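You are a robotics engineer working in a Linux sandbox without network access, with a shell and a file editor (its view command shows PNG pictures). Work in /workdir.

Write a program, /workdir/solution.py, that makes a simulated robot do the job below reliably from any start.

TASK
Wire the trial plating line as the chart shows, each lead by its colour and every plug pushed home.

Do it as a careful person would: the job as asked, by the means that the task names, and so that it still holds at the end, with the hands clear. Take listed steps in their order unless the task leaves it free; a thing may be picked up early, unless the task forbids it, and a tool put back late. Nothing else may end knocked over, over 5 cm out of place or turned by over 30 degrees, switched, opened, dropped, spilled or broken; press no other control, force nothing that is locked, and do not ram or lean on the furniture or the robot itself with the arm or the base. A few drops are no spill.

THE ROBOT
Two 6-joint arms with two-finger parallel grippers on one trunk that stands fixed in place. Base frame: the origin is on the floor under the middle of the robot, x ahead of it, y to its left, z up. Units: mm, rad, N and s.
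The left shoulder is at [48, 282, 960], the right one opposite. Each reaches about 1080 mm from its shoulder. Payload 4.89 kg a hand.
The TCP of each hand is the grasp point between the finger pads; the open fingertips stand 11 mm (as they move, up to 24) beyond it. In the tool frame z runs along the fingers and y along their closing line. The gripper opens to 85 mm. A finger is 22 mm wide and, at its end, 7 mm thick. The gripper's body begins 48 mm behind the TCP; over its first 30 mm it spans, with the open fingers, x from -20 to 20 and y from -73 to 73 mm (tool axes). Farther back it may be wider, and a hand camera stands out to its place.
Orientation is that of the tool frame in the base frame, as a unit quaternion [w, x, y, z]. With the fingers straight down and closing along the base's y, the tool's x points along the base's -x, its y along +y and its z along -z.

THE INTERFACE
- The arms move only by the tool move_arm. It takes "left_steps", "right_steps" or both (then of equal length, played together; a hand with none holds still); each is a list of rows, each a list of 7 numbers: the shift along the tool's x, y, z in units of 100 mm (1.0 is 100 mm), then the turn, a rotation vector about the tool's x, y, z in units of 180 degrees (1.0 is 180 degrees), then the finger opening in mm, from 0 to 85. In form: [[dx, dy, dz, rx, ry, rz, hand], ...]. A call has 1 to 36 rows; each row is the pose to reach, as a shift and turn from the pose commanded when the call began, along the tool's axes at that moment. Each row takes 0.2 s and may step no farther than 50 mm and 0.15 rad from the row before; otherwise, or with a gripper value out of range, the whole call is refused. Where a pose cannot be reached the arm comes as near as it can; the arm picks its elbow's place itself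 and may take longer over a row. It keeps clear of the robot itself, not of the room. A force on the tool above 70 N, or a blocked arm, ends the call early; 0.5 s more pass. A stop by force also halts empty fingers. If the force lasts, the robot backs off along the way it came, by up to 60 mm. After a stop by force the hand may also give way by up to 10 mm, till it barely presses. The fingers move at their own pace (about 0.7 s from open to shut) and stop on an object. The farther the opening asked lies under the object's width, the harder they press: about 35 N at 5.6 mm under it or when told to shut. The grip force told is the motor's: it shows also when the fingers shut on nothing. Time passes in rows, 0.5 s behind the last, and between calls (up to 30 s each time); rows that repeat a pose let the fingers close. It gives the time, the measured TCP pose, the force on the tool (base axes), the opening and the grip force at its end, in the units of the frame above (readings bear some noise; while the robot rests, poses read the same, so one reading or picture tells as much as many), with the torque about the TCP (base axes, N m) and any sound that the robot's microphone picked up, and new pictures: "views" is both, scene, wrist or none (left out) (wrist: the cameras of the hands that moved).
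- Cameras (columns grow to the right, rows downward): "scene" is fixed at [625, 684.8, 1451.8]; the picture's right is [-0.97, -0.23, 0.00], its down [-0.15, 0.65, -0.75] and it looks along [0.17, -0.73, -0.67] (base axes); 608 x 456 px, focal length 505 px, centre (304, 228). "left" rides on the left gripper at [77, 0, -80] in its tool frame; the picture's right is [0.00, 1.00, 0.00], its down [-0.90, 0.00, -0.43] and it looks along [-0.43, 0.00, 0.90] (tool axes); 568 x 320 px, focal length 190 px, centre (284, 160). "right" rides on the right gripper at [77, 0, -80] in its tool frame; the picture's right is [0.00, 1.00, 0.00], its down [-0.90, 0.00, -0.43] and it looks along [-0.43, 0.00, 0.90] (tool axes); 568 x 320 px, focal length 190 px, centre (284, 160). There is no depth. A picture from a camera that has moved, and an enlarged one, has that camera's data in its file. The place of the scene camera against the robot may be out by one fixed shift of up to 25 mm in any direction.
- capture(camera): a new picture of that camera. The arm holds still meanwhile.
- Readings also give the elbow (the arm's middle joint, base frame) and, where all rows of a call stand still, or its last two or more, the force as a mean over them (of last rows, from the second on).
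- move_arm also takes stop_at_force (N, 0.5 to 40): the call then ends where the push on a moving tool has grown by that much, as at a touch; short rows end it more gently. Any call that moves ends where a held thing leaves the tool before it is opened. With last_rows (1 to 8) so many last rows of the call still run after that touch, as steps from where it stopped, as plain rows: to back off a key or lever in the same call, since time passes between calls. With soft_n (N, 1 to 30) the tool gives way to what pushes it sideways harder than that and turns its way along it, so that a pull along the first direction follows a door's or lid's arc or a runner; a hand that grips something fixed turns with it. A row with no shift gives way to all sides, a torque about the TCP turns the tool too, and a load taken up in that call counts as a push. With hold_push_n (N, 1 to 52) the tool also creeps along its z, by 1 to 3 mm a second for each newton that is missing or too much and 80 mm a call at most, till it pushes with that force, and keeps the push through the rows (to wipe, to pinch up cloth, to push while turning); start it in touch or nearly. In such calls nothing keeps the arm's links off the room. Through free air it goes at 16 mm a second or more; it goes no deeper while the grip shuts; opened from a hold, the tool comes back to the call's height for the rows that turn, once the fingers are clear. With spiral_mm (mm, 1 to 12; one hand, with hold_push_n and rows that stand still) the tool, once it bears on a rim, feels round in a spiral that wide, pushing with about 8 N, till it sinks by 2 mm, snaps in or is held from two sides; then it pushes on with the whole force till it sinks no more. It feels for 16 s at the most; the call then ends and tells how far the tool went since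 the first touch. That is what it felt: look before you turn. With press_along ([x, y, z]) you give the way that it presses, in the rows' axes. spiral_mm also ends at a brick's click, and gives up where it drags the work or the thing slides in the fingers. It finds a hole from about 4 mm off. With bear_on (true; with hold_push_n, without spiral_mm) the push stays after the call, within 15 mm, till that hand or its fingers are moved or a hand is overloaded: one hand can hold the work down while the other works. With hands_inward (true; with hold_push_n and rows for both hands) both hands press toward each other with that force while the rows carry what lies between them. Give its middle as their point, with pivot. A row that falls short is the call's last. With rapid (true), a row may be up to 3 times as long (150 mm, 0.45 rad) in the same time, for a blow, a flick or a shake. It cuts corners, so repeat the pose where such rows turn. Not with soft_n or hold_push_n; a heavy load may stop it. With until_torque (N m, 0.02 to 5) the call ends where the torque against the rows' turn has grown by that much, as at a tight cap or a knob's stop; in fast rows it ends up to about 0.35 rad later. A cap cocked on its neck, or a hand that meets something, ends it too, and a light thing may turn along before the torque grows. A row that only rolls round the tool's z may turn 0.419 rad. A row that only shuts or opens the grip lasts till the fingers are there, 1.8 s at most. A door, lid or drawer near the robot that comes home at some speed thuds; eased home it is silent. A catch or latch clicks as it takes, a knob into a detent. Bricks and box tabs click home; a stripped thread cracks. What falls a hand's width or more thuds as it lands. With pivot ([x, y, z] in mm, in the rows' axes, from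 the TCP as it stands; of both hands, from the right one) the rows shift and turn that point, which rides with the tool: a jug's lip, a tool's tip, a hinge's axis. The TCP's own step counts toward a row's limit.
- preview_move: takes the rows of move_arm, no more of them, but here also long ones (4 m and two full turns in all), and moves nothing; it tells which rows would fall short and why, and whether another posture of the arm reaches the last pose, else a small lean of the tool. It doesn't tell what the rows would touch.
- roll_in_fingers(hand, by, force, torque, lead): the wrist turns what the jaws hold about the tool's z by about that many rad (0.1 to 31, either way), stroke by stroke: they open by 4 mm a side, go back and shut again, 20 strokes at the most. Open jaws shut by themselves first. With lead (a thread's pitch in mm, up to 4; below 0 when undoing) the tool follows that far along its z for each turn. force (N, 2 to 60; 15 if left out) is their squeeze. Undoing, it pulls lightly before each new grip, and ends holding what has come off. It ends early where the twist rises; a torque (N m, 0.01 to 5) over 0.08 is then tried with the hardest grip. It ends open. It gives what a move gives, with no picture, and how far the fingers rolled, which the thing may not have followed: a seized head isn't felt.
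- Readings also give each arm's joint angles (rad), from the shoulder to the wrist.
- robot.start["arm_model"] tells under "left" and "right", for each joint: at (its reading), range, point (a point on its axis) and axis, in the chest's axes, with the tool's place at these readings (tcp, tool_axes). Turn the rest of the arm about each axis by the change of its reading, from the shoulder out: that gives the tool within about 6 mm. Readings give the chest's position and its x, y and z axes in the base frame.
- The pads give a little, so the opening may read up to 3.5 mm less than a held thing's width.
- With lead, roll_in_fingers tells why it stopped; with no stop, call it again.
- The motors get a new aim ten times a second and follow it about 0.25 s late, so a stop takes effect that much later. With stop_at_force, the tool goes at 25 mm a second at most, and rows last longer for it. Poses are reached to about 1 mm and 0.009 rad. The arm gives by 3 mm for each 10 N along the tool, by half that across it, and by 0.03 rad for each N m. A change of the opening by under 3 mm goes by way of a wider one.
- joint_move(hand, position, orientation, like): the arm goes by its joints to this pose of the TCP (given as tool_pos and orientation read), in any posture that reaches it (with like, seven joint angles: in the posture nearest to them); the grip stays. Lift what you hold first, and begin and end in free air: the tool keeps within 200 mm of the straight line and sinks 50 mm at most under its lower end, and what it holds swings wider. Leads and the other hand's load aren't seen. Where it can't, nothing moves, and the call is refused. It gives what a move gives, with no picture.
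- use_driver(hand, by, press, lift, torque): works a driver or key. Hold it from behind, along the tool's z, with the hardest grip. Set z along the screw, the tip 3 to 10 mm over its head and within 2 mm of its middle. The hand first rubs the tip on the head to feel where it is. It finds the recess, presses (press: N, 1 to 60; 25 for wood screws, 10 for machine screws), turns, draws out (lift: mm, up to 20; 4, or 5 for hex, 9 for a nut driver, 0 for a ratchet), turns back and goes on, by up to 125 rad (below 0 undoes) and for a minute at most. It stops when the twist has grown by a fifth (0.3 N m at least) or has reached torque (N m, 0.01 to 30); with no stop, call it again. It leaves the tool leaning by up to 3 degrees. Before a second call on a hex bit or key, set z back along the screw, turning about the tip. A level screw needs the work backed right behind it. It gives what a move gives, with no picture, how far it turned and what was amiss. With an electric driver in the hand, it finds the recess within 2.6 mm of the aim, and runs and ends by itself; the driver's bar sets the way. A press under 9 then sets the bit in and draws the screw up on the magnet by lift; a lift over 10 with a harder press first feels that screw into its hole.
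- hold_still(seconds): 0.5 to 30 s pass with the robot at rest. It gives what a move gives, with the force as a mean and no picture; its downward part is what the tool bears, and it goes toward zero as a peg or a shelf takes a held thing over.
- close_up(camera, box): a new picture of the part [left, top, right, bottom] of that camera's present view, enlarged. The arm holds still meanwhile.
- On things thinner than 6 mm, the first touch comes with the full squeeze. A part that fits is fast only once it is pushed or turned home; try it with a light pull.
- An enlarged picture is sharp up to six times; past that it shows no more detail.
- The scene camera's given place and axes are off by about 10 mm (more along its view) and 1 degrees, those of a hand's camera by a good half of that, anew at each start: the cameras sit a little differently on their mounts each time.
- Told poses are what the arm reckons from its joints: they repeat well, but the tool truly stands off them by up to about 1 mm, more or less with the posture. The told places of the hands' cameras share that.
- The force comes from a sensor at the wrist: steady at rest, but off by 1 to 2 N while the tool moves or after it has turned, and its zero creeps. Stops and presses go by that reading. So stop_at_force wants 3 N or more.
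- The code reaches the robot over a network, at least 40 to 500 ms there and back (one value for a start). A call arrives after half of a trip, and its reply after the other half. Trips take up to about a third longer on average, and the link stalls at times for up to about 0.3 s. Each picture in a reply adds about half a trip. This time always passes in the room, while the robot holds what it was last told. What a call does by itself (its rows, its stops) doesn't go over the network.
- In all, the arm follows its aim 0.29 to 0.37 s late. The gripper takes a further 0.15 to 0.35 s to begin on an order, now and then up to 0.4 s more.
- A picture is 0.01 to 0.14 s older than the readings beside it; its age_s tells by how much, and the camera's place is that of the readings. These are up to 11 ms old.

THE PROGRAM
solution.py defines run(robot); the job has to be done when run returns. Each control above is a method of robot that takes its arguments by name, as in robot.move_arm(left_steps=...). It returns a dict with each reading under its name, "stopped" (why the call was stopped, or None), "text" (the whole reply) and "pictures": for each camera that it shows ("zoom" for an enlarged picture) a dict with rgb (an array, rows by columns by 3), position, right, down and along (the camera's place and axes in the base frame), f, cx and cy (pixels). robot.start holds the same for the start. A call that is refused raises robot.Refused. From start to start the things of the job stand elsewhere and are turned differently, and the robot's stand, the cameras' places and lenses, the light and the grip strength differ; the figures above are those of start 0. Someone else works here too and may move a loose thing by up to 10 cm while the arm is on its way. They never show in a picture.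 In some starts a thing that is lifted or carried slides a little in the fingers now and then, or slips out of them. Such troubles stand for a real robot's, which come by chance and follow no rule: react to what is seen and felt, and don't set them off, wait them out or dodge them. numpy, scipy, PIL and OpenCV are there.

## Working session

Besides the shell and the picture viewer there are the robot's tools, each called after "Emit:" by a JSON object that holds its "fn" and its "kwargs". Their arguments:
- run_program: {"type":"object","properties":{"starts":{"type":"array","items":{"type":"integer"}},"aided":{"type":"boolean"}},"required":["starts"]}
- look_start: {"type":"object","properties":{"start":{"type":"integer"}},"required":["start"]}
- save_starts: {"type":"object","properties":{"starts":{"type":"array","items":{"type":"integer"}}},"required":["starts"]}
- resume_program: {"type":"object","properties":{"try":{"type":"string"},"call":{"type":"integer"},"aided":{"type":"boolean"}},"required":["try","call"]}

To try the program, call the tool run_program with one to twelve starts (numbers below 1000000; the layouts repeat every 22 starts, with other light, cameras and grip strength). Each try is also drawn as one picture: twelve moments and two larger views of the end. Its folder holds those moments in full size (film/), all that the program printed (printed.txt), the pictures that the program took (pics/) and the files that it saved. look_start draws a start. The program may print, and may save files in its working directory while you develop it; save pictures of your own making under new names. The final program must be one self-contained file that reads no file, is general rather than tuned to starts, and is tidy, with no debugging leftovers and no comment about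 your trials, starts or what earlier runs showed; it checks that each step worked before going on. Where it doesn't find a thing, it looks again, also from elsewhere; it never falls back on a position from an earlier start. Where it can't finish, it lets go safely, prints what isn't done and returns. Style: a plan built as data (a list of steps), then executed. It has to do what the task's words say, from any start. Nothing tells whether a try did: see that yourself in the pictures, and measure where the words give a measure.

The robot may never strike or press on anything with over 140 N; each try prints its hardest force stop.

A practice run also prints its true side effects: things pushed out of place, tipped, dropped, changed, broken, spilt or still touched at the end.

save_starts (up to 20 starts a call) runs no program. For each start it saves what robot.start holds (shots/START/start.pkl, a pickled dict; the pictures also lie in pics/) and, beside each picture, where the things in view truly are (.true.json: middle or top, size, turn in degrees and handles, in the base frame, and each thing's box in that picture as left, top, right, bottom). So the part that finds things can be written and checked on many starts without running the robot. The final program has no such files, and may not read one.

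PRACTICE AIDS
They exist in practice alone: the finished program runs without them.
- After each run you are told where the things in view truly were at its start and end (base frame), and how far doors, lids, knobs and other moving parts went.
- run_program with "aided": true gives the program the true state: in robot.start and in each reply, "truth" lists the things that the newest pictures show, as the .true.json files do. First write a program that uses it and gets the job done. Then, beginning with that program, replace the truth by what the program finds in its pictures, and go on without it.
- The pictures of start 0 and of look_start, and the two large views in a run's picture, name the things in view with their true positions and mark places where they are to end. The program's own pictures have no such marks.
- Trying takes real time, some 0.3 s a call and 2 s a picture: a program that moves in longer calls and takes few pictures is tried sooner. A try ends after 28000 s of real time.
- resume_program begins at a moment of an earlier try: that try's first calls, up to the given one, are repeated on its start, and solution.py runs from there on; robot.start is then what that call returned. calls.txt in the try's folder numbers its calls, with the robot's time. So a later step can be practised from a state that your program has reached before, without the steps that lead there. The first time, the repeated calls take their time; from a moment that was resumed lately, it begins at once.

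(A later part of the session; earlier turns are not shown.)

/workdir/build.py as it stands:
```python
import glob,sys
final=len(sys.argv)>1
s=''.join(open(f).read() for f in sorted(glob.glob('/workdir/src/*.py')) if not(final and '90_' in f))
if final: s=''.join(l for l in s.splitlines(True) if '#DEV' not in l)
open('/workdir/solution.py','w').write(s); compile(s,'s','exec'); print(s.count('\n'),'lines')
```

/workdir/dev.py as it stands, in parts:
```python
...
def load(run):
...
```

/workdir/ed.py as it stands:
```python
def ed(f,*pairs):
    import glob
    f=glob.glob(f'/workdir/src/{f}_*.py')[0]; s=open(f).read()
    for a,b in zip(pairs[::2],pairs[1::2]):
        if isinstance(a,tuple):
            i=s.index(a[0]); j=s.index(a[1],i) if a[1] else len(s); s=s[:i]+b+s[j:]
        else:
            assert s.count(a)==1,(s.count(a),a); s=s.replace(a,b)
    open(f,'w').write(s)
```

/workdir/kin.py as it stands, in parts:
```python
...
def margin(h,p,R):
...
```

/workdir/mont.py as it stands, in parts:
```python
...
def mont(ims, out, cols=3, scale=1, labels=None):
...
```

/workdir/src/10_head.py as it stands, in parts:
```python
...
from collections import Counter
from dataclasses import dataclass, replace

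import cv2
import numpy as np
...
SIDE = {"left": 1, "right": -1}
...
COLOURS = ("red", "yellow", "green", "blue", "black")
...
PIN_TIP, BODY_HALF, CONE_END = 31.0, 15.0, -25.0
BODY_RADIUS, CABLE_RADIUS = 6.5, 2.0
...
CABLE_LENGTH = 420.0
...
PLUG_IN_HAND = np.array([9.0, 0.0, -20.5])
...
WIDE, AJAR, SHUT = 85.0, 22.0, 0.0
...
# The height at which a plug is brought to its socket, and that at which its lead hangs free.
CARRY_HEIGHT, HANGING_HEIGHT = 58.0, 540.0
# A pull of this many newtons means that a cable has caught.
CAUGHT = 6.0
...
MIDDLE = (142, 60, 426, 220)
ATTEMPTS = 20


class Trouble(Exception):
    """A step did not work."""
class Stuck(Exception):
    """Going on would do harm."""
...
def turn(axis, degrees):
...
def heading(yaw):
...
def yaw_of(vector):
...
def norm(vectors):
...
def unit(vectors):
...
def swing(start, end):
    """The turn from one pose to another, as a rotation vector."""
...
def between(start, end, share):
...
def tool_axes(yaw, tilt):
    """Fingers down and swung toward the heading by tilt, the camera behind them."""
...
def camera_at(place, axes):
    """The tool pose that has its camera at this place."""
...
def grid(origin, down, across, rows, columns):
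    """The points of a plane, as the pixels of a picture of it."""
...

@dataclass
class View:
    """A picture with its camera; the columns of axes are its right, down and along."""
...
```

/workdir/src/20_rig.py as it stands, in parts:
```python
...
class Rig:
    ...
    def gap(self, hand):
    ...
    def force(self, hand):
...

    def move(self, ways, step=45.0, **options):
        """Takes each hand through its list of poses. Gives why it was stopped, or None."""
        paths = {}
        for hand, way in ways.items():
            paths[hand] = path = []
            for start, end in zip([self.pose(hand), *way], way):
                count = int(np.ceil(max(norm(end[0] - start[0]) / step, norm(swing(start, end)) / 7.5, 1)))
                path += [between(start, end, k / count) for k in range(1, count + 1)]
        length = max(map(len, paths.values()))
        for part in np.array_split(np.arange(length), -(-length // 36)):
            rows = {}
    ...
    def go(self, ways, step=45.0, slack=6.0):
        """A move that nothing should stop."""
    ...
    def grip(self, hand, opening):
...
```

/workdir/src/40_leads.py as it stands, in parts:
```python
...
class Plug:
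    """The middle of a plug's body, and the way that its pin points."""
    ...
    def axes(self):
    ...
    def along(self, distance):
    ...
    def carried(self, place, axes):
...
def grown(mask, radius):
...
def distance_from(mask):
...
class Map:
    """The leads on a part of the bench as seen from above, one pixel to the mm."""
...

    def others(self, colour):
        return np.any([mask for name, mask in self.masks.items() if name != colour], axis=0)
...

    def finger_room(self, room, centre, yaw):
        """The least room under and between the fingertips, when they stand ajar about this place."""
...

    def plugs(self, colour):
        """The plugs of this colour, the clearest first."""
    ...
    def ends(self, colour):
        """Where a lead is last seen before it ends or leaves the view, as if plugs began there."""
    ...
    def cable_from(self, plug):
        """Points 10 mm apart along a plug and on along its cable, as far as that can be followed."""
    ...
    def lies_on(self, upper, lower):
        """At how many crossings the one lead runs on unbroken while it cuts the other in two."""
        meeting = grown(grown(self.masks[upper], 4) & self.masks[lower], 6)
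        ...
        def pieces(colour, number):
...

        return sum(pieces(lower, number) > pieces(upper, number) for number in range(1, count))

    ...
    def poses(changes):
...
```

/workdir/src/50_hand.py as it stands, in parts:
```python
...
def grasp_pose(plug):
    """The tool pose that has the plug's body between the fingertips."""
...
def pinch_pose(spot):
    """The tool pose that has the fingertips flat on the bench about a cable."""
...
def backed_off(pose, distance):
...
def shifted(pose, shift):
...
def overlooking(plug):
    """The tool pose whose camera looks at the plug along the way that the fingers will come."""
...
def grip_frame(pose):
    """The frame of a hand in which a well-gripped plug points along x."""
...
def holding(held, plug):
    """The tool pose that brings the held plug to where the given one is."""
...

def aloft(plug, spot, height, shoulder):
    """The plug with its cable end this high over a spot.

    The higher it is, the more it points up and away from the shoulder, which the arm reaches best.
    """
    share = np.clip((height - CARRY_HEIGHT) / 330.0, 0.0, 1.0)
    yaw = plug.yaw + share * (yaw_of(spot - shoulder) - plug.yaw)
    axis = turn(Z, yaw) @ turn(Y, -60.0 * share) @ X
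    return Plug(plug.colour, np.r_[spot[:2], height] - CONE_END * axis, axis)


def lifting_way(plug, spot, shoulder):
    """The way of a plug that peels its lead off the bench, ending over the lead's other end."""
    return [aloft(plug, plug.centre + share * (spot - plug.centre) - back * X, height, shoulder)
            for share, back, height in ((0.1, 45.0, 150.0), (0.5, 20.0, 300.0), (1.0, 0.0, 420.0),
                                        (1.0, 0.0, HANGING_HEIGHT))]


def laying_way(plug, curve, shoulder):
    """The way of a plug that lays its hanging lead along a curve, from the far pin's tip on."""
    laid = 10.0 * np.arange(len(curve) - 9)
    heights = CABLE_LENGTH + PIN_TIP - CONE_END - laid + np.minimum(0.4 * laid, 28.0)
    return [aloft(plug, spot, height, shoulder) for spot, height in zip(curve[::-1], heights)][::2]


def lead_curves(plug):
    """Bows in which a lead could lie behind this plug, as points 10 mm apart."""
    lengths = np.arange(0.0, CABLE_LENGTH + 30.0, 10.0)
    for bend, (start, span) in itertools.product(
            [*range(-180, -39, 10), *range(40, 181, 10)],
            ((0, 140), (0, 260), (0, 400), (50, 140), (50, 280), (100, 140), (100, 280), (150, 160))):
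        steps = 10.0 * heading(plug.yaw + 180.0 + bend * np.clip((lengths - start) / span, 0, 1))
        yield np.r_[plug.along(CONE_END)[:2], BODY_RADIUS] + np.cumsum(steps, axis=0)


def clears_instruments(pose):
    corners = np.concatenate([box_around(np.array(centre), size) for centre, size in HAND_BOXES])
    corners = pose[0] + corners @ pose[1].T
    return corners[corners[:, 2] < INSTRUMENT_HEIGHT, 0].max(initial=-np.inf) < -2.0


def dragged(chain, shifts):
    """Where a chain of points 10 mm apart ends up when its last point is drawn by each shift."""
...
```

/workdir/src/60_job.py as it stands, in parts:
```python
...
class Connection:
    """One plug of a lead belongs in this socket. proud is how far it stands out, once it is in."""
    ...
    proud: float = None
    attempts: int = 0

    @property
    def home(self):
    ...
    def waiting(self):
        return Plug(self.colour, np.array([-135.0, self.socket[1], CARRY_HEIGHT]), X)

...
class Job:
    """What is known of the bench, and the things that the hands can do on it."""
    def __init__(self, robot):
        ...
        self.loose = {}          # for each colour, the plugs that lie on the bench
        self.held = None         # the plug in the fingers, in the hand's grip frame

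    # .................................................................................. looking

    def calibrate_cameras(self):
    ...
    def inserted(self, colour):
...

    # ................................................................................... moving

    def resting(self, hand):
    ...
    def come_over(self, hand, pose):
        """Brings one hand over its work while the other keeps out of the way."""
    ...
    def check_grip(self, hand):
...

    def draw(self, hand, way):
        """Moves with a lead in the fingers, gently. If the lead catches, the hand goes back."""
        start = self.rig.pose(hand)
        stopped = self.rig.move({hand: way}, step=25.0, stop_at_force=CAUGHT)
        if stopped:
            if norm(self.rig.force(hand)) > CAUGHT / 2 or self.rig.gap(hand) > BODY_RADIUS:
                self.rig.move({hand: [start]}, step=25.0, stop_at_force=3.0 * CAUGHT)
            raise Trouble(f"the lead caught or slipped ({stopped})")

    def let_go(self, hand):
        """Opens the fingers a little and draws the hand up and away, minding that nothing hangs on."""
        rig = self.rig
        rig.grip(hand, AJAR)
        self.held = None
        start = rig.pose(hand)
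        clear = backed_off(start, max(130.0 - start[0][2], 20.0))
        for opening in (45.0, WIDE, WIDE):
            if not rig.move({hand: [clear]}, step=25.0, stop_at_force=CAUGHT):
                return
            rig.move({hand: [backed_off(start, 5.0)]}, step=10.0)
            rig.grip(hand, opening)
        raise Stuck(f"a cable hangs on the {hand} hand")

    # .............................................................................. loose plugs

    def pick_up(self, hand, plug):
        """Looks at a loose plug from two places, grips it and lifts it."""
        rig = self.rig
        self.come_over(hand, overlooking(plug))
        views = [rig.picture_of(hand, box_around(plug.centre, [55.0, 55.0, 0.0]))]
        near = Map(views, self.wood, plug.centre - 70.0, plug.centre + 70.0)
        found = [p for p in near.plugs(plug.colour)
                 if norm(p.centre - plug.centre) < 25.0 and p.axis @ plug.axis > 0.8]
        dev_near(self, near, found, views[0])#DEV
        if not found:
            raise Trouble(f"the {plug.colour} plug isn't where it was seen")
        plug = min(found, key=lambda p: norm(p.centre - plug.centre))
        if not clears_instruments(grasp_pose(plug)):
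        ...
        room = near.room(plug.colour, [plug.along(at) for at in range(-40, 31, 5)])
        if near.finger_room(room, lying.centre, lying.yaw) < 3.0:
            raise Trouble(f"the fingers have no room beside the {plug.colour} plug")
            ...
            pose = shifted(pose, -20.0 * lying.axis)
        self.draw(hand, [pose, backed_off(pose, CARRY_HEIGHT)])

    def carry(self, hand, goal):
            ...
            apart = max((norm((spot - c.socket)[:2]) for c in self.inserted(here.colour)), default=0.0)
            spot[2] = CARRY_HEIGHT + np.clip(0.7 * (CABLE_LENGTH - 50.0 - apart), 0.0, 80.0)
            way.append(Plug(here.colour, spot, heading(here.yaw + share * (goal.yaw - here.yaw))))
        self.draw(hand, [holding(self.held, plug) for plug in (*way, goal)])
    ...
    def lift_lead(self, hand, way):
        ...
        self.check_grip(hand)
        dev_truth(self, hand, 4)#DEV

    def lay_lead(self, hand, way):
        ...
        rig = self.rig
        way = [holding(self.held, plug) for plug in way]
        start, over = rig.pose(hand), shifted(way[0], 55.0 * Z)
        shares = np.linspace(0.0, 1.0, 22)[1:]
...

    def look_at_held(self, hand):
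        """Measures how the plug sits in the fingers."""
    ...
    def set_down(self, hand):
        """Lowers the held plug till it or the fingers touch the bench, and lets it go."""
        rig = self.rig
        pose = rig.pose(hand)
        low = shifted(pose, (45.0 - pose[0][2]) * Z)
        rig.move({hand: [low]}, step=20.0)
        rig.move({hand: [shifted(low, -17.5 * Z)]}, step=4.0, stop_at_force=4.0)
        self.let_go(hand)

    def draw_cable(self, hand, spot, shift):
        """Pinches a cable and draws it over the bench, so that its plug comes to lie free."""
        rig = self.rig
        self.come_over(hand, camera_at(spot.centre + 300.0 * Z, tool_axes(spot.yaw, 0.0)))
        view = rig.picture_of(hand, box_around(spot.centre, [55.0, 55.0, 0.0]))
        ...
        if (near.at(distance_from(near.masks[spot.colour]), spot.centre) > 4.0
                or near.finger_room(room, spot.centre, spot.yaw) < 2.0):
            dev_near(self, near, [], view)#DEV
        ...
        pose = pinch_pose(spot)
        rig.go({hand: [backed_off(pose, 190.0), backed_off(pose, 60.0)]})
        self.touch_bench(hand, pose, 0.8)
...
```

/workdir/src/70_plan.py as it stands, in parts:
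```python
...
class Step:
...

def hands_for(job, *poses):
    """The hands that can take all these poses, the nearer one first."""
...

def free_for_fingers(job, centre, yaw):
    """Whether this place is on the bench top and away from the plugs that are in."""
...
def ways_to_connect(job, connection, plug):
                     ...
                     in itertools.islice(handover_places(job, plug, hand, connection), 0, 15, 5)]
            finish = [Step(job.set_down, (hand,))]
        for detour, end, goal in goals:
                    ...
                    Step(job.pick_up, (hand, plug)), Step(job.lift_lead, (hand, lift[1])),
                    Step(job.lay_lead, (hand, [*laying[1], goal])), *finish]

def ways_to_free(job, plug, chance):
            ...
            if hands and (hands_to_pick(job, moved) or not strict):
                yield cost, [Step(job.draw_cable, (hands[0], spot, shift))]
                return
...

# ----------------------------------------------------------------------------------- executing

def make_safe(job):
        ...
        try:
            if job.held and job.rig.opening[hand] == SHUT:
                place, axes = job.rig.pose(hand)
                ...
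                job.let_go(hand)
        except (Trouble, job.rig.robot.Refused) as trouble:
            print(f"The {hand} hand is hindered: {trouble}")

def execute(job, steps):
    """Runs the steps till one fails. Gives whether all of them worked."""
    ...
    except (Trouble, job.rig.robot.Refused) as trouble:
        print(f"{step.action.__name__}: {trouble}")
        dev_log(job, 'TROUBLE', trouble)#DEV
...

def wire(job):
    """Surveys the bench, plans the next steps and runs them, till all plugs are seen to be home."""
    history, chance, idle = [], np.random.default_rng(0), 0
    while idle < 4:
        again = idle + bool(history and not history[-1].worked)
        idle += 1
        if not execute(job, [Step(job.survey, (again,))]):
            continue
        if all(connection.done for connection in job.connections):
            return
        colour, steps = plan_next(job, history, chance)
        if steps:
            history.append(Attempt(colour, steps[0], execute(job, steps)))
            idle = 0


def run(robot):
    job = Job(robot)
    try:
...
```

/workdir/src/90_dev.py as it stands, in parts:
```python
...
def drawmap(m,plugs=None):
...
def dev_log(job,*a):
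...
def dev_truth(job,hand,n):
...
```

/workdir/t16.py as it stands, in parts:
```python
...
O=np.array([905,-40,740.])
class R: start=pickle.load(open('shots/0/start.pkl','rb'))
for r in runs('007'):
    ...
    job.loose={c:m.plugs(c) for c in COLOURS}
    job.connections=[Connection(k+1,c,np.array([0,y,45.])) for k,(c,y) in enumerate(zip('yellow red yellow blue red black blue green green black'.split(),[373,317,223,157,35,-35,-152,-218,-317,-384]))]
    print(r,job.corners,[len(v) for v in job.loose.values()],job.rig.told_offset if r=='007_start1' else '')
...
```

View /workdir/v/a.png

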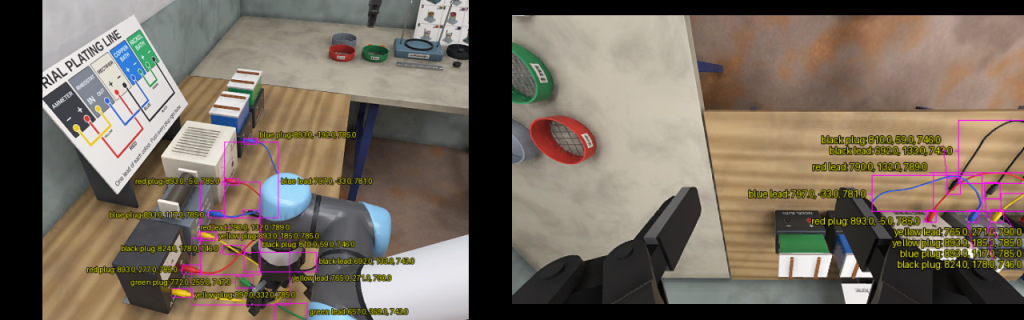

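```bash
cd /workdir && cp -r src src_v2 && cat > e1.py <<'EOF'
from ed import ed
ed(10,'CARRY_HEIGHT, HANGING_HEIGHT = 58.0, 540.0','CARRY_HEIGHT, HANGING_HEIGHT = 72.0, 550.0',
 'ATTEMPTS = 20\n','''# What it counts for in a plan to move a whole lead once more, and the most attempts for a lead.
MOVING, ATTEMPTS = 100.0, 20
''')
ed(20,('    def move(self, ways','        length = max('),'''    def path(self, hand, way, step):
        """A list of poses cut into rows, from where the hand is."""
        path = []
        for start, end in zip([self.pose(hand), *way], way):
            count = np.ceil(max(norm(end[0] - start[0]) / step, norm(swing(start, end)) / 7.5, 1))
            path += [between(start, end, (k + 1) / count) for k in range(int(count))]
        return path

    def move(self, ways, step=45.0, **options):
        """Takes each hand through its list of poses. Gives why it was stopped, or None."""
        paths = {hand: self.path(hand, way, step) for hand, way in ways.items()}
''')
ed(40,'''    def others(self, colour):''','''    def points(self, colour):
        return self.plane[self.masks[colour]]

    def others(self, colour):''',
 '"""At how many crossings the one lead runs on unbroken while it cuts the other in two."""','"""Whether at some crossing the one lead runs on unbroken and cuts the other in two."""',
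 'return sum(pieces(lower','return any(pieces(lower')
ed(50,('def aloft(','def clears_instruments'),'''def aloft(plug, spot, height, shoulder):
    """The plug with its cable end this high, and its cable hanging over a spot.

    The higher it is, the more it points up and away from the shoulder, which the arm reaches best.
    """
    share = np.clip((height - CARRY_HEIGHT) / 320.0, 0.0, 1.0)
    yaw = plug.yaw + share * (yaw_of(spot - shoulder) - plug.yaw)
    axis = turn(Z, yaw) @ turn(Y, -60.0 * share) @ X
    end = np.r_[spot[:2], height] + 16.0 * share * heading(yaw)
    return Plug(plug.colour, end - CONE_END * axis, axis)


def lifting_way(plug, spot, shoulder):
    """The way of a plug that peels its lead off the bench, ending over the lead's other end."""
    return [aloft(plug, plug.centre + share * (spot - plug.centre) - back * X, height, shoulder)
            for share, back, height in ((0.1, 30.0, 160.0), (0.5, 15.0, 300.0), (1.0, 0.0, 420.0),
                                        (1.0, 0.0, HANGING_HEIGHT))]


def laying_way(plug, curve, shoulder):
    """The way of a plug that lays its hanging lead along a curve, from the far pin's tip on."""
    laid = 10.0 * np.arange(len(curve) - 9)
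    heights = CABLE_LENGTH + 45.0 - laid + np.minimum(0.45 * laid, 38.0)
    return [aloft(plug, spot, height, shoulder)
            for spot, height in [(curve[-1], HANGING_HEIGHT), *zip(curve[::-2], heights[::2])]]


def bows():
    """The curves in which a lead is laid behind its plug, as points 10 mm apart."""
    lengths = np.arange(0.0, CABLE_LENGTH + 30.0, 10.0)
    stretches = ((0, 140), (0, 260), (0, 400), (50, 140), (50, 280), (100, 140), (100, 280),
                 (150, 160), (220, 140))
    yaws = [180.0 + bend * np.clip((lengths - start) / span, 0.0, 1.0)
            for bend in range(-180, 181, 10) for start, span in stretches]
    return CONE_END * X + np.cumsum(10.0 * heading(np.array(yaws)), axis=1)


def behind(plug, curves):
    return np.r_[plug.centre[:2], BODY_RADIUS] + curves @ turn(Z, plug.yaw).T


''')
ed(60,'np.array([-135.0, self','np.array([-145.0, self','    attempts: int = 0\n','',
 '''        self.held = None         # the plug in the fingers, in the hand's grip frame
''','''        self.held = None         # the plug in the fingers, in the hand's grip frame
        self.attempts = Counter()
        self.mishaps = []        # the plugs and spots on cables with which attempts have failed
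''',
 '''    # ................................................................................... moving
''','''    def empty(self, colour):
        return [c for c in self.connections if c.colour == colour and c.proud is None]

    def unwired(self):
        return [colour for colour in COLOURS if not self.inserted(colour)]

    def mishaps_at(self, plug):
        return sum(past.colour == plug.colour and norm(past.centre - plug.centre) < 25.0
                   for past in self.mishaps)

    # ................................................................................... moving
''',
 ('    def draw(self, hand, way):','    # .............................................................................. loose plugs'),
'''    def draw(self, hand, way):
        """Moves gently with a lead in the fingers. If the lead catches, the hand goes back."""
        rig = self.rig
        path, unloaded, reached = [rig.pose(hand), *rig.path(hand, way, 25.0)], rig.force(hand), 1
        for _ in range(3):
            stopped = rig.move({hand: path[reached:]}, stop_at_force=CAUGHT)
            if not stopped:
                return
            dev_log(self, ' guard', rig.pose(hand), rig.force(hand), unloaded, rig.gap(hand), stopped[:130])#DEV
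            if "force" not in stopped:
                raise Trouble(stopped)
            reached = np.argmin([norm(place - rig.pose(hand)[0]) for place, _ in path])
            if norm(rig.force(hand) - unloaded) > 0.7 * CAUGHT:
                break
        rig.move({hand: path[reached::-1]}, stop_at_force=3.0 * CAUGHT)
        raise Trouble("the lead is caught")

    def let_go(self, hand):
        """Opens the fingers a little and draws the hand away, minding that nothing hangs on."""
        rig = self.rig
        self.held, lowest = None, rig.pose(hand)[0][2]
        for opening in (AJAR, AJAR, 45.0, 45.0, WIDE, WIDE):
            rig.grip(hand, opening)
            start, unloaded = rig.pose(hand), rig.force(hand)
            clear = backed_off(start, max(135.0 - start[0][2], 20.0))
            if not rig.move({hand: [clear]}, step=25.0, stop_at_force=CAUGHT):
                return
            pull = (rig.force(hand) - unloaded) * [1, 1, 0]
            dev_log(self, ' hangs', rig.pose(hand), rig.force(hand), unloaded)#DEV
            slack = backed_off(rig.pose(hand), max(lowest + 5.0 - rig.pose(hand)[0][2], -40.0))
            aside = shifted(slack, 30.0 * unit(pull))
            rig.move({hand: [slack]}, step=10.0)
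            if clears_instruments(aside):
                rig.move({hand: [aside]}, step=10.0, stop_at_force=CAUGHT)
        raise Stuck(f"a cable hangs on the {hand} hand")

''',
 'backed_off(pose, CARRY_HEIGHT)])','backed_off(pose, CARRY_HEIGHT)])',
 '0.0, 80.0)\n','0.0, 60.0)\n',
 '        dev_truth(self, hand, 4)#DEV\n','',
 ('        way = [holding(self.held, plug) for plug in way]\n','    def look_at_held'),'''        start, (over, *down) = rig.pose(hand), [holding(self.held, plug) for plug in way]
        shares = np.linspace(0.0, 1.0, 25)[1:]
        shares -= np.sin(2.0 * np.pi * shares) / (2.0 * np.pi)
        rig.go({hand: [between(start, over, share) for share in shares]}, slack=30.0)
        rig.go({hand: down}, step=16.0)
        self.check_grip(hand)

''',
 ('        pose = rig.pose(hand)\n        low =','        self.let_go(hand)\n\n    def draw_cable'),'''        plug = self.held.carried(*grip_frame(rig.pose(hand)))
        spot = np.clip(plug.centre, self.corners[0] + 40.0, self.corners[1] - [80.0, 40.0, 0.0])
        lying = grasp_pose(Plug(plug.colour, np.r_[spot[:2], BODY_RADIUS], heading(plug.yaw)))
        rig.move({hand: [shifted(lying, 60.0 * Z), shifted(lying, 15.0 * Z)]},
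                 stop_at_force=2.0 * CAUGHT)
        rig.move({hand: [shifted(lying, 1.0 * Z)]}, step=4.0, stop_at_force=4.0)
''',
 'self.come_over(hand, camera_at(spot.centre + 300.0 * Z, tool_axes(spot.yaw, 0.0)))','self.come_over(hand, overlooking(spot))',
 '[backed_off(pose, 190.0), backed_off(pose, 60.0)]','[backed_off(pose, 130.0), backed_off(pose, 60.0)]')
ed(70,('@dataclass\nclass Attempt','def hands_for'),'',
 ('def free_for_fingers','# ----------------------------------------------------------------------------------- executing'),'''def margin(job, points):
    """How far these points are within the bench top in front of the instruments."""
    low, high = job.corners
    return np.minimum(points - low, high - points)[..., :2].min(-1)


def free_for_fingers(job, spot):
    """Whether this spot is on the bench top and away from the plugs that are in."""
    plugs = [c.home.along(at) for c in job.connections if c.proud is not None
             for at in (CONE_END - 10.0, -BODY_HALF, BODY_HALF)]
    offsets = (np.reshape(plugs, (-1, 3)) - spot.centre) @ turn(Z, spot.yaw) + 12.0 * X
    return margin(job, spot.centre) > 12.0 and not (abs(offsets[:, :2]) < [36, 46]).all(1).any()


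def hands_to_pick(job, plug):
    if abs(plug.yaw) > 150.0 or not free_for_fingers(job, plug):
        return []
    return hands_for(job, grasp_pose(plug), backed_off(grasp_pose(plug), 150.0), overlooking(plug))


def hands_to_insert(job, connection):
    pose = grasp_pose(connection.home)
    return hands_for(job, pose, shifted(pose, 25.0 * Z))


def within_lead(job, colour, point, length):
    return all(norm(point - c.home.along(CONE_END)) < length for c in job.inserted(colour))


def can_follow(job, hand, way):
    held = Plug(way[0].colour, PLUG_IN_HAND, X)
    return hand in hands_for(job, *(holding(held, plug) for plug in way))


def room_about(job, room, plug):
    return job.map.at(room, np.array([plug.along(at) for at in (-20.0, 0.0, 25.0)])).min()


def handy(job, plug, hands):
    """Whether one of these hands can pick the plug up, even if it comes to lie a little off."""
    strays = [Plug(plug.colour, plug.centre + 15.0 * X, heading(plug.yaw + off))
              for off in (-15.0, 15.0)]
    return bool(set(hands).intersection(*(hands_to_pick(job, stray) for stray in strays)))


def covers(job, colour, points):
    """Which of these points the lead will hang over or near, once it is wired."""
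    left, right = (c.socket[1] for c in job.connections if c.colour == colour)
    depth = 55.0 + 0.45 * np.sqrt(max(CABLE_LENGTH ** 2 - (left - right) ** 2, 0.0))
    aside = (2.0 * points[..., 1] - left - right) / (left - right + 80.0)
    return (points[..., 0] / depth) ** 4 + aside ** 4 < 1.0


def burying(job, colour, other):
    """The cost of wiring a lead while the other one lies loose where it is."""
    return min(0.3 * covers(job, colour, job.map.points(other)).sum(), 3.0 * MOVING)


def welcome(job, colour):
    """For each place, how well a bit of this lead may lie there till its turn, from 0 to 100."""
    unwired, plane = job.unwired(), job.map.plane
    harm = np.maximum(45.0 - margin(job, plane), 0.0) ** 2 / 40.0
    for other in COLOURS:
        if other != colour:
            harm += (8.0 if other in unwired else 2.0) * covers(job, other, plane)
            in_the_way = other in unwired and any(burying(job, lead, other) > 0.5 * MOVING
                                                  for lead in unwired if lead != other)
            harm += (20.0 if in_the_way else 2.0) * grown(job.map.masks[other], 12)
    return 100.0 - np.minimum(cv2.GaussianBlur(harm, (0, 0), 6.0), 100.0)


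def clear_places(job, plug):
    """The places where this plug could be left, each as (cost, plug)."""
    room = distance_from(job.map.others(plug.colour))
    (front, right, _), (_, left, _) = job.corners
    for x, y, yaw in itertools.product(np.arange(front + 45.0, -85.0, 20.0),
                                       np.arange(right + 50.0, left - 45.0, 25.0),
                                       np.arange(-90.0, 91.0, 30.0)):
        place = Plug(plug.colour, np.array([x, y, BODY_RADIUS]), heading(yaw))
        clear = room_about(job, room, place)
        if clear > 20.0 and within_lead(job, plug.colour, place.centre, CABLE_LENGTH - 70.0):
            yield 3.0 * max(38.0 - clear, 0.0), place


def plan_handover(job, hand, plug, takers):
    """Where to leave the second plug of a lead for the other hand: a cost and a place, or None."""
    room = job.map.room(plug.colour, job.map.cable_from(plug)[:20])
    goal = job.empty(plug.colour)[0].waiting
    choices = [(cost + 3.0 * max(38.0 - room_about(job, room, place), 0.0) + 0.1 * abs(place.yaw)
                + 0.1 * norm(place.centre - goal.centre), place)
               for cost, place in clear_places(job, plug)]
    for cost, place in sorted(choices, key=itemgetter(0)):
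        if hand in hands_to_pick(job, place) and handy(job, place, takers):
            return cost, place.moved((CARRY_HEIGHT - BODY_RADIUS) * Z)
    return None


def plan_putting_aside(job, hand, plug, takers):
    """How to lay a hanging lead where it hinders no other, if possible within the takers' reach.

    Gives a cost and the held plug's way, or None.
    """
    layer, curves = welcome(job, plug.colour), bows()
    about_plug = grid([-15.0, -15.0, 0.0], 20.0 * X, 15.0 * Y, 3, 3)
    choices, best = [], None
    for cost, place in clear_places(job, plug):
        harm = 3.0 * (100.0 - job.map.at(layer, behind(place, curves[:, 2::3]))).sum(1)
        cost += (100.0 - job.map.at(layer, behind(place, about_plug))).sum()
        choices.append((cost + harm.min(), place, behind(place, curves[harm.argmin()])))
    for cost, place, curve in sorted(choices, key=itemgetter(0)):
        if best and cost >= best[0]:
            break
        if hand in hands_to_pick(job, place):
            cost += 0.0 if handy(job, place, takers) else MOVING
            way = laying_way(place, curve, job.rig.shoulder(hand))
            if (not best or cost < best[0]) and can_follow(job, hand, way[::2]):
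                way[0].landed, way[0].curve = place, curve#DEV
                best = cost, [*way, place.moved((CARRY_HEIGHT - BODY_RADIUS) * Z)]
    return best


def plan_laying(job, hand, connection):
    """How to lay a hanging lead on the way to a socket, so that its other plug lies free.

    Gives a cost and the held plug's way, or None.
    """
    end, partner = connection.home, next(c for c in job.empty(connection.colour) if c != connection)
    room, takers = distance_from(job.map.others(end.colour)), hands_to_insert(job, partner)
    choices = []
    for curve in behind(end, bows()):
        landed = Plug(end.colour, curve[-4], unit(curve[-1] - curve[-6]))
        if (margin(job, curve).min() > 15.0 and margin(job, curve[-6:]).min() > 50.0
                and curve[-6:, 0].max() < -90.0):
            wrong_side = (landed.centre - end.centre)[1] * (partner.socket - end.centre)[1] < 0.0
            choices.append((2.0 * max(45.0 - room_about(job, room, landed), 0.0) + 35.0 * wrong_side
                            + 0.04 * norm(landed.centre - partner.waiting.centre)
                            + 0.1 * abs(landed.centre[0] + 190.0)
                            + 0.1 * abs(abs(landed.yaw) - 80.0), curve, landed))
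    for cost, curve, landed in sorted(choices, key=itemgetter(0)):
        way = laying_way(end, curve, job.rig.shoulder(hand))
        if handy(job, landed, takers) and can_follow(job, hand, way[::2]):
            way[0].landed, way[0].curve = landed, curve#DEV
            return cost, [*way, connection.waiting]
    return None


def plan_lift(job, hand, plug):
    """How to lift a whole lead by this plug. Gives a cost and the plug's way, or None."""
    others = [p for p in job.loose[plug.colour] if p is not plug] or hidden_ends(job, plug.colour)
    far_end = (others or [plug])[0].along(BODY_HALF)
    spot = np.r_[np.clip(far_end[0], job.corners[0][0] + 50.0, -90.0), far_end[1:]]
    shoulder = job.rig.shoulder(hand)
    nearest = np.array([job.corners[0][0] + 60.0, plug.centre[1], 0.0])
    nearest[1] += 120.0 * SIDE[hand]
    for share in np.linspace(0.0, 1.0, 16):
        way = lifting_way(plug, spot + share * (nearest - spot), shoulder)
        if can_follow(job, hand, way):
            return 0.25 * share * norm(nearest - spot), way
    return None


def ways_with_second_plug(job, hand, plug):
    """The way, if there is one, to take a held plug to its socket or toward it."""
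    connection, = job.empty(plug.colour)
    takers = hands_to_insert(job, connection)
    if hand in takers:
        yield 0.0, [Step(job.carry, (hand, connection.waiting)),
                    Step(job.plug_in, (hand, connection)), Step(job.inspect, (hand, connection))]
    elif handover := plan_handover(job, hand, plug, takers):
        yield MOVING + handover[0], [Step(job.carry, (hand, handover[1])),
                                     Step(job.set_down, (hand,))]


def ways_with_hanging_lead(job, hand, plug):
    """The ways to put a lead's first plug in or, if that won't do yet, to put the lead aside."""
    buried = sum(burying(job, plug.colour, other) for other in job.unwired() if other != plug.colour)
    ways, takers = [], []
    for connection in job.empty(plug.colour):
        hands = hands_to_insert(job, connection)
        takers += hands
        if hand in hands and (laying := plan_laying(job, hand, connection)):
            ways.append((buried + laying[0], [Step(job.lay_lead, (hand, laying[1])),
                                              Step(job.plug_in, (hand, connection)),
                                              Step(job.inspect, (hand, connection))]))
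    if (buried > 0.5 * MOVING or not ways) and (aside := plan_putting_aside(job, hand, plug, takers)):
        ways.append((MOVING + 0.5 * aside[0], [Step(job.lay_lead, (hand, aside[1])),
                                               Step(job.set_down, (hand,))]))
    return ways


def ways_to_take(job, colour):
    """The ways to go on with a lead by picking up one of its plugs, each as (cost, steps)."""
    hanging = {}
    for plug in job.loose[colour]:
        room = job.map.room(colour, [plug.along(at) for at in range(-40, 31, 5)])
        if job.map.finger_room(room, plug) < 4.5:
            continue
        risk = max(30.0 - room_about(job, room, plug), 0.0) + 1.5 * MOVING * job.mishaps_at(plug)
        for hand in hands_to_pick(job, plug):
            picking = Step(job.pick_up, (hand, plug))
            if job.inserted(colour):
                for cost, steps in ways_with_second_plug(job, hand, plug):
                    yield risk + cost, [picking, *steps]
            elif lift := plan_lift(job, hand, plug):
                if hand not in hanging:
                    hanging[hand] = ways_with_hanging_lead(job, hand, plug)
                lifting = Step(job.lift_lead, (hand, lift[1]))
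                for cost, steps in hanging[hand]:
                    yield risk + lift[0] + cost, [picking, lifting, *steps]


def ways_to_free(job, plug):
    """A way, if there is one, to draw a plug by its cable to where it can be gripped."""
    cable = job.map.cable_from(plug)
    room, own = job.map.room(plug.colour, cable), grown(job.map.masks[plug.colour], 2)
    wired = np.zeros_like(own)
    for colour in set(COLOURS) - {plug.colour, *job.unwired()}:
        wired |= grown(job.map.masks[colour], 22)
    shifts = np.concatenate([length * heading(np.arange(0.0, 360.0, 20.0))
                             for length in (50.0, 80.0, 120.0, 160.0)])
    choices = []
    for index in range(6, len(cable) - 1):
        yaw = (yaw_of(cable[index - 1] - cable[index + 1]) + 90.0) % 180.0 - 90.0
        spot = Plug(plug.colour, cable[index], heading(yaw))
        clear = job.map.finger_room(room, spot)
        if (clear < 5.0 or not job.map.at(own, spot.centre) or not free_for_fingers(job, spot)
                or not hands_for(job, pinch_pose(spot), overlooking(spot))):
            continue
        risk = 2.0 * index - min(clear, 12.0) + 40.0 * job.mishaps_at(spot)
        for shift, chain in zip(shifts, dragged(cable[:index + 1], shifts)):
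            moved = Plug(plug.colour, chain[1], unit(chain[0] - chain[3]))
            if (norm(moved.centre - plug.centre) > 25.0 and margin(job, chain[-1]) > 40.0
                    and within_lead(job, plug.colour, chain[-1], CABLE_LENGTH - 10.0 * (index + 1))
                    and not job.map.at(wired, np.linspace(spot.centre, chain[-1], 9)[2:]).any()):
                choices.append((risk - 3.0 * min(room_about(job, room, moved), 40.0)
                                + 0.1 * norm(shift) + 0.2 * abs(moved.yaw)
                                + 0.5 * max(moved.centre[0] + 90.0, 0.0), spot, shift, moved))
    choices.sort(key=itemgetter(0))
    for cost, strict in ((3.0 * MOVING, True), (4.0 * MOVING, False)):
        for _, spot, shift, moved in choices:
            pinch = pinch_pose(spot)
            hands = hands_for(job, pinch, shifted(pinch, shift), overlooking(spot),
                              backed_off(pinch, 130.0), shifted(pinch, shift + 110.0 * Z))
            if hands and (hands_to_pick(job, moved) or not strict):
                yield (cost + MOVING * job.mishaps_at(spot),
                       [Step(job.draw_cable, (hands[0], spot, shift))])
                return


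def hidden_ends(job, colour):
    """The ends of a lead at which no plug was made out, the likeliest first."""
    known = [plug.centre for plug in job.loose[colour]] + [c.socket for c in job.inserted(colour)]

    def apart(end):
        return min((norm(end.centre - centre) for centre in known), default=np.inf)

    return sorted((end for end in job.map.ends(colour) if apart(end) > 60.0),
                  key=apart, reverse=True)


def best_way(job, colour):
    """The cheapest way to go on with this lead, as (cost, steps)."""
    ways = [(0.0, [Step(job.push_home, (hand, connection)), Step(job.inspect, (hand, connection))])
            for connection in job.inserted(colour) if not connection.done
            for hand in hands_to_insert(job, connection)] or list(ways_to_take(job, colour))
    if not any(cost < 3.0 * MOVING for cost, _ in ways):
        plugs, missing = job.loose[colour], len(job.empty(colour))
        if len(plugs) < missing:
            plugs = (plugs + hidden_ends(job, colour))[:missing + 1]
        ways += [way for plug in plugs for way in ways_to_free(job, plug)]
    return min(ways, key=itemgetter(0), default=(np.inf, []))


def costs_of_going_first(job):
    """For each unwired lead, the cost of the best order of work that begins with it.

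    A lead should not be drawn from under another, nor be wired over one: it is put aside instead,
    which matters less if it has far to go anyway.
    """
    unwired = job.unwired()
    pairs = list(itertools.permutations(unwired, 2))
    buried = {pair: burying(job, *pair) for pair in pairs}
    under = {(lead, other): 0.8 * MOVING * job.map.lies_on(other, lead) for lead, other in pairs}
    aside = {lead: MOVING - 0.05 * min((norm(plug.centre - c.socket) for plug in job.loose[lead]
                                        for c in job.empty(lead)), default=0.0) for lead in unwired}

    def cost(lead, *later):
        return (min(sum(buried[lead, other] for other in later), aside[lead])
                + sum(under[lead, other] for other in later) + 0.98 * cost(*later)) if later else 0.0

    return {lead: min(cost(*order) for order in itertools.permutations(unwired) if order[0] == lead)
            for lead in unwired}


def plan_next(job):
    """The steps for the lead to work on next. A begun one comes first, unless it keeps failing."""
    first = costs_of_going_first(job)
    costs = {colour: (first.get(colour, -2.0 * MOVING)
                      + 0.6 * MOVING * max(job.attempts[colour] - 6, 0))
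             for colour in COLOURS if job.attempts[colour] < ATTEMPTS
             and not all(c.done for c in job.connections if c.colour == colour)}
    best = np.inf, []
    for colour in sorted(costs, key=costs.get):
        if costs[colour] < best[0]:
            cost, steps = best_way(job, colour)
            dev_log(job, 'options', colour, round(costs[colour]), cost, steps and steps[-1].action.__name__)#DEV
            bother = 0.3 * max(cost - 2.0 * MOVING, 0.0)
            best = min(best, (costs[colour] + bother, steps), key=itemgetter(0))
    return best[1]


''',
 ('            if job.held and job.rig','        except (Trouble, job.rig.robot.Refused) as trouble:\n            print(f"The'),'''            shut = job.rig.opening[hand] == SHUT
            if shut:
                job.rig.grip(hand, SHUT)
            if shut and job.held and job.rig.gap(hand) > 1.5:
                job.set_down(hand)
            elif shut or (job.connections and job.rig.pose(hand)[0][2] < 125.0):
                job.let_go(hand)
''',
 '''print(f"{step.action.__name__}: {trouble}")''','''print(f"{step.action.__name__}: {str(trouble).split(';')[0]}")''',
 ('def wire(job):','def run(robot)'),'''def wire(job):
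    """Surveys the bench, plans the next steps and runs them, till all plugs are seen home."""
    idle, worked = 0, True
    while idle < 4:
        idle += 1
        if not execute(job, [Step(job.survey, (idle - worked,))]):
            continue
        if all(connection.done for connection in job.connections):
            return
        if steps := plan_next(job):
            thing = steps[0].arguments[1]
            job.attempts[thing.colour] += 1
            idle, worked = 0, execute(job, steps)
            if not worked and isinstance(thing, Plug):
                job.mishaps.append(thing)


''')
ed(10,'from dataclasses import dataclass, replace\n','from dataclasses import dataclass, replace\nfrom operator import itemgetter\n')
ed(40,('    def finger_room(','    def plugs('),'''    def finger_room(self, room, spot):
        """The least room under and between the fingertips, when they stand ajar about a spot."""
        points = grid([-12.0, -13.0, 0.0], 3.0 * X, 3.25 * Y, 9, 9)
        return self.at(room, spot.centre + points @ turn(Z, spot.yaw).T).min()

''')
ed(60,'near.finger_room(room, lying.centre, lying.yaw)','near.finger_room(room, lying)','near.finger_room(room, spot.centre, spot.yaw)','near.finger_room(room, spot)')
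EOF
python3 e1.py
cat > sim.py <<'EOF'
# offline kinematic check of the planner on the saved layouts
import dev, json
from dev import *
dev.dev_log=lambda j,*a: None
O=np.array([905,-40,740.])
class R: start=pickle.load(open('shots/0/start.pkl','rb'))
def bez(a,b):
    for k in range(400,10,-5):
        t=np.linspace(0,1,40)[:,None]; P=[a.along(-25),a.along(-25-k),b.along(-25-k),b.along(-25)]
        c=(1-t)**3*P[0]+3*t*(1-t)**2*P[1]+3*t*t*(1-t)*P[2]+t**3*P[3]
        if norm(np.diff(c,axis=0)).sum()<420: break
    return c
def render(job,leads):
    m=Map.__new__(Map); m.low=np.array([-390.,-640]); m.plane=grid([*m.low,6],X,Y,390,1280); lab=np.zeros((390,1280),np.uint8)
    px=lambda p: np.round((np.asarray(p)[...,:2]-m.low)[...,::-1]).astype(np.int32)
    for c,(a,b,cur) in leads.items():
        k=COLOURS.index(c)+1; cv2.polylines(lab,[px(cur)],False,k,4)
        for p in (a,b): cv2.fillPoly(lab,[px(p.centre+np.array([[15,6,0],[-14,6,0],[-25,3,0],[-25,-3,0],[-14,-6,0],[15,-6,0]])@p.axes.T)],k)
    m.masks={c:lab==k+1 for k,c in enumerate(COLOURS)}; m.wood=lab==0; job.map=m
    job.corners=np.array([-308,-615,6.]),np.array([-1,590,6.])
    job.loose={c:[p for p in leads[c][:2] if p.centre[2]<20 and p.centre[0]<-15] for c in COLOURS}
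for n in map(int,sys.argv[1:]):
    T={}
    for f in glob.glob(f'shots/{n}/pics/*true.json'):
        for t in json.load(open(f))['things']:
            if t['name'].endswith('plug'): T[t['name'],tuple(t['centre'])]=t
    leads={}
    for c in np.random.default_rng(n).permutation(COLOURS):
        c=str(c); P=[Plug(c,np.array(t['centre'])-O,heading(t['yaw']+90.)) for k,t in T.items() if k[0].startswith(c)]
        if len(P)==0: P=[Plug(c,np.array([-80,330,6.]),X)]
        if len(P)<2: P.append(P[0].moved(119*P[0].axes[:,1]))
        leads[c]=(*P,bez(*P))
    job=Job(R); job.rig.origin=O
    job.connections=[Connection(k+1,c,np.array([0,y,45.])) for k,(c,y) in enumerate(zip('yellow red yellow blue red black blue green green black'.split(),[373,317,223,157,35,-35,-152,-218,-317,-384]))]
    out=[]; ims=[]; t0=time.time(); tm=0
    for it in range(22):
        render(job,leads); ims.append(cv2.copyMakeBorder(cv2.resize(drawmap(job.map,[])[:308,50:-25],None,fx=.3,fy=.3,interpolation=cv2.INTER_AREA),1,1,1,1,0))
        t1=time.time(); st=plan_next(job); tm=max(tm,time.time()-t1)
        if not st: break
        h,p=st[0].arguments[:2]; c=p.colour; job.attempts[c]+=1; names=[s.action.__name__ for s in st]; a,b,cur=leads.pop(c); L=c[0].upper() if c!='black' else 'K'
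        if names[0]=='draw_cable':
            if norm(a.centre-p.centre)>norm(b.centre-p.centre) or a.centre[2]>20: a,b=b,a
            a=a.moved(st[0].arguments[2]); leads[c]=(a,b,bez(a,b)); out.append(L+'~'); continue
        if a is not p: a,b=b,a
        if 'plug_in' in names: k=st[-1].arguments[1]; k.proud=0.; a=k.home; out.append(L+h[0]+str(k.number))
        if 'lay_lead' in names:
            w=st[2].arguments[1]; cur=w[0].curve; b=Plug(c,cur[-4],unit(cur[-1]-cur[-6])); cur=cur[:-5]
            if 'set_down' in names: a=w[0].landed; out.append(L+h[0]+'>')
        else:
            if 'set_down' in names: a=st[1].arguments[1].moved(-65*Z); out.append(L+h[0]+'>>')
            cur=bez(a,b)
        leads[c]=(a,b,cur)
    print(n,' '.join(out),'OK' if all(c.done for c in job.connections) else 'FAIL','%.0f/%.0fs'%(tm,time.time()-t0),flush=True)
    mont(ims,f'v/s{n}.png',3)
EOF
export OPENBLAS_NUM_THREADS=1; python3 sim.py 0 1 2 & python3 sim.py 3 4 14; wait
```

```text
3 Gl> Kr> Yl1 Yl3 Rl2 Rl5 Br7 Bl4 Gl> Gr9 Gr8 Kr10 Kr6 OK 3/11s
0 Yl> Rr> Kr10 Kr6 Br7 Bl4 Gl> Rr5 Rl2 Yl3 Yl1 Gr8 Gr9 OK 4/12s
4 Gl> Kl> Yl1 Yl3 Rl2 Rl5 Br7 Bl4 Kl6 Kr10 Gl> Gr8 Gr9 OK 2/9s
1 Gl> Kl> Yl1 Yl3 Rl2 Rl5 Br7 Bl4 Kl6 Kr10 Gl> Gr8 Gr9 OK 3/10s
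14 Br> Rr> Gl> Gr9 Gr8 Yl> Kr10 Kr6 Rr5 Rl2 Yl3 Yl1 Br7 Bl4 OK 3/13s
2 Gl> Kl> Yl1 Yl3 Rr5 Rl2 Br7 Bl4 Kl6 Kr10 Gl> Gr8 Gr9 OK 3/12s
```

```bash
cd /workdir && python3 -c "
import cv2,numpy as np
cv2.imwrite('v/a.png',np.vstack([cv2.imread(f'v/s{n}.png') for n in (1,14)]))"
```

```text
(no output)
```

View /workdir/v/a.png

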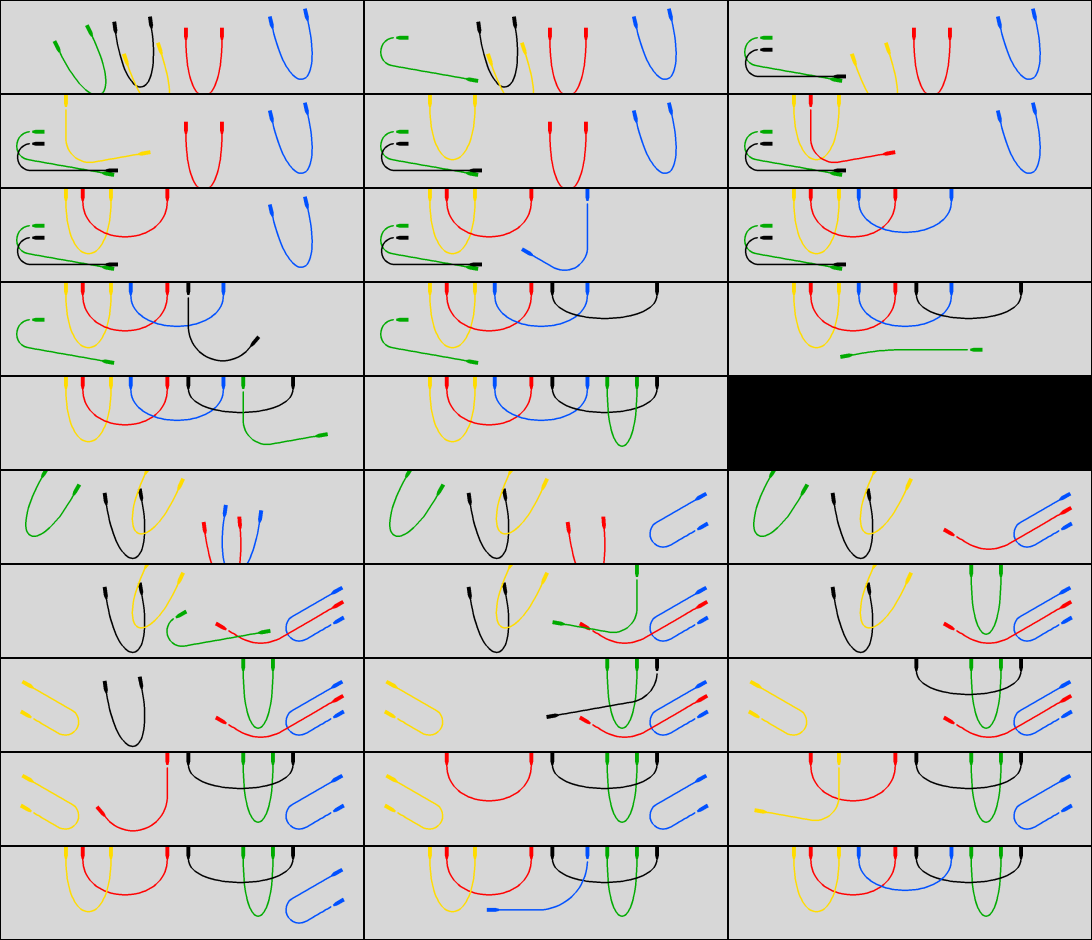

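```bash
cd /workdir && python3 - <<'EOF'
from ed import ed
ed(70,'''    about_plug = grid(''','''    strain = 100.0 * (norm(np.diff(curves, 2, axis=1) / 10.0) ** 2).sum(1)
    about_plug = grid(''',
'harm = 3.0 * (100.0 - job.map.at(layer, behind(place, curves[:, 2::3]))).sum(1)','harm = strain + 3.0 * (100.0 - job.map.at(layer, behind(place, curves[:, 2::3]))).sum(1)')
EOF
export OPENBLAS_NUM_THREADS=1; python3 sim.py 0 1 2 3 4 5 6 7 8 9 10 > v/o1 & python3 sim.py 11 12 13 14 15 16 17 18 19 20 21 > v/o2; wait; cat v/o1 v/o2; python3 build.py
```

```text
0 Yl> Rr> Kr10 Kr6 Br7 Bl4 Gl> Rr5 Rl2 Yl3 Yl1 Gr8 Gr9 OK 3/9s
1 Gl> Kl> Yl1 Yl3 Rl2 Rl5 Br7 Bl4 Gl> Gr8 Gr9 Kr10 Kr6 OK 3/9s
2 Gl> Kl> Yl1 Yl3 Rr5 Rl2 Br7 Bl4 Kl6 Kr10 Gl> Gr8 Gr9 OK 3/10s
3 Gl> Kl> Yl1 Yl3 Rl2 Rl5 Br7 Bl4 Kl6 Kr10 Gl> Gr8 Gr9 OK 3/10s
4 Gl> Kl> Yl1 Yl3 Rl2 Rl5 Br7 Bl4 Kl6 Kr10 Gr8 Gr9 OK 2/7s
5 Rl> Gl> Gr9 Gr8 Br> Y~ Yl3 Yl1 Kr10 Kr6 Rl2 Rl5 Br7 Bl4 OK 3/11s
6 Br> Gl> Gl> Gl> Gl> Gl> Gl> Gl> Kr6 Kr10 Yl1 Yl3 Rl2 Rl5 Br7 Bl4 Gl> Gr8 Gr9 OK 2/19s
7 Kr> Gl> Yl3 Yl1 Rl2 Rl5 Br7 Bl4 Gr9 Gr8 Kr10 Kr6 OK 3/9s
8 Kl> Gl> Yl1 Yl3 Rl2 Rl5 Br7 Bl4 Gl> Gr8 Gr9 Kr10 Kr6 OK 2/9s
9 Kl> Gl> Yl1 Yl3 Rl2 Rl5 Br7 Bl4 Gr8 Gr9 Kl6 Kr10 OK 4/9s
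10 Rr> Yr> Kr10 Kr6 Gl> Rr5 Rl2 Yl3 Yl1 Br7 Bl4 Gr8 Gr9 OK 4/15s
11 Br> Gl> Gl> Gl> Gl> Gl> Gl> Gl> Kr6 Kr10 Yl1 Yl3 Rl2 Rl5 Br7 Bl4 Gl> Gr8 Gr9 OK 2/18s
12 Rr> Yl> Br7 Bl4 Kl6 Kr10 Gr8 Gr9 Rr5 Rl2 Yl3 Yl1 OK 3/8s
13 Gl> Kl> Yl1 Yl3 Rl2 Rr5 Br7 Bl4 Kl6 Kr10 Gr8 Gr9 OK 1/6s
14 Br> Rr> Gl> Gr9 Gr8 Yl> Kr10 Kr6 Rr5 Rl2 Yl3 Yl1 Br7 Bl4 OK 3/13s
15 Gl> Yl3 Yl1 Kl> Rl2 Rl5 Br7 Bl4 Kl6 Kr10 Gr8 Gr9 OK 2/8s
16 Br> Gr8 Gr9 Kr6 Kr10 Yl1 Yl3 Rl2 Rl5 Br7 Bl4 OK 2/7s
17 Gl> Y~ Y~ Yl3 Yl1 Kl> Rr5 Rl2 Br7 Bl4 Kl6 Kr10 Gl> Gr8 Gr9 OK 3/11s
18 Gl> Gl> Gl> Gl> Gl> Gl> Gl> Kl> Yl1 Yl3 Rl2 Rl5 Br7 Bl4 Kl6 Kr10 Gr8 Gr9 OK 3/25s
19 Kl> Kl> Kl> Kl> Kl> Kl> Kl> Gl> Gl> Gl> Gl> Gl> Gl> Gl> Yl1 Yl3 Rl2 Rl5 Br7 Bl4 Gr8 Gr9 FAIL 3/31s
20 Gl> Kr> Yl1 Yl3 Br7 Bl4 Rl2 Rl5 Gl> Gr8 Gr9 Kr10 Kr6 OK 3/9s
21 Br> Kr6 Kr10 Gl> Yl1 Yl3 Rl2 Rr5 Gr9 Gr8 Br7 Bl4 OK 2/8s
1591 lines
```

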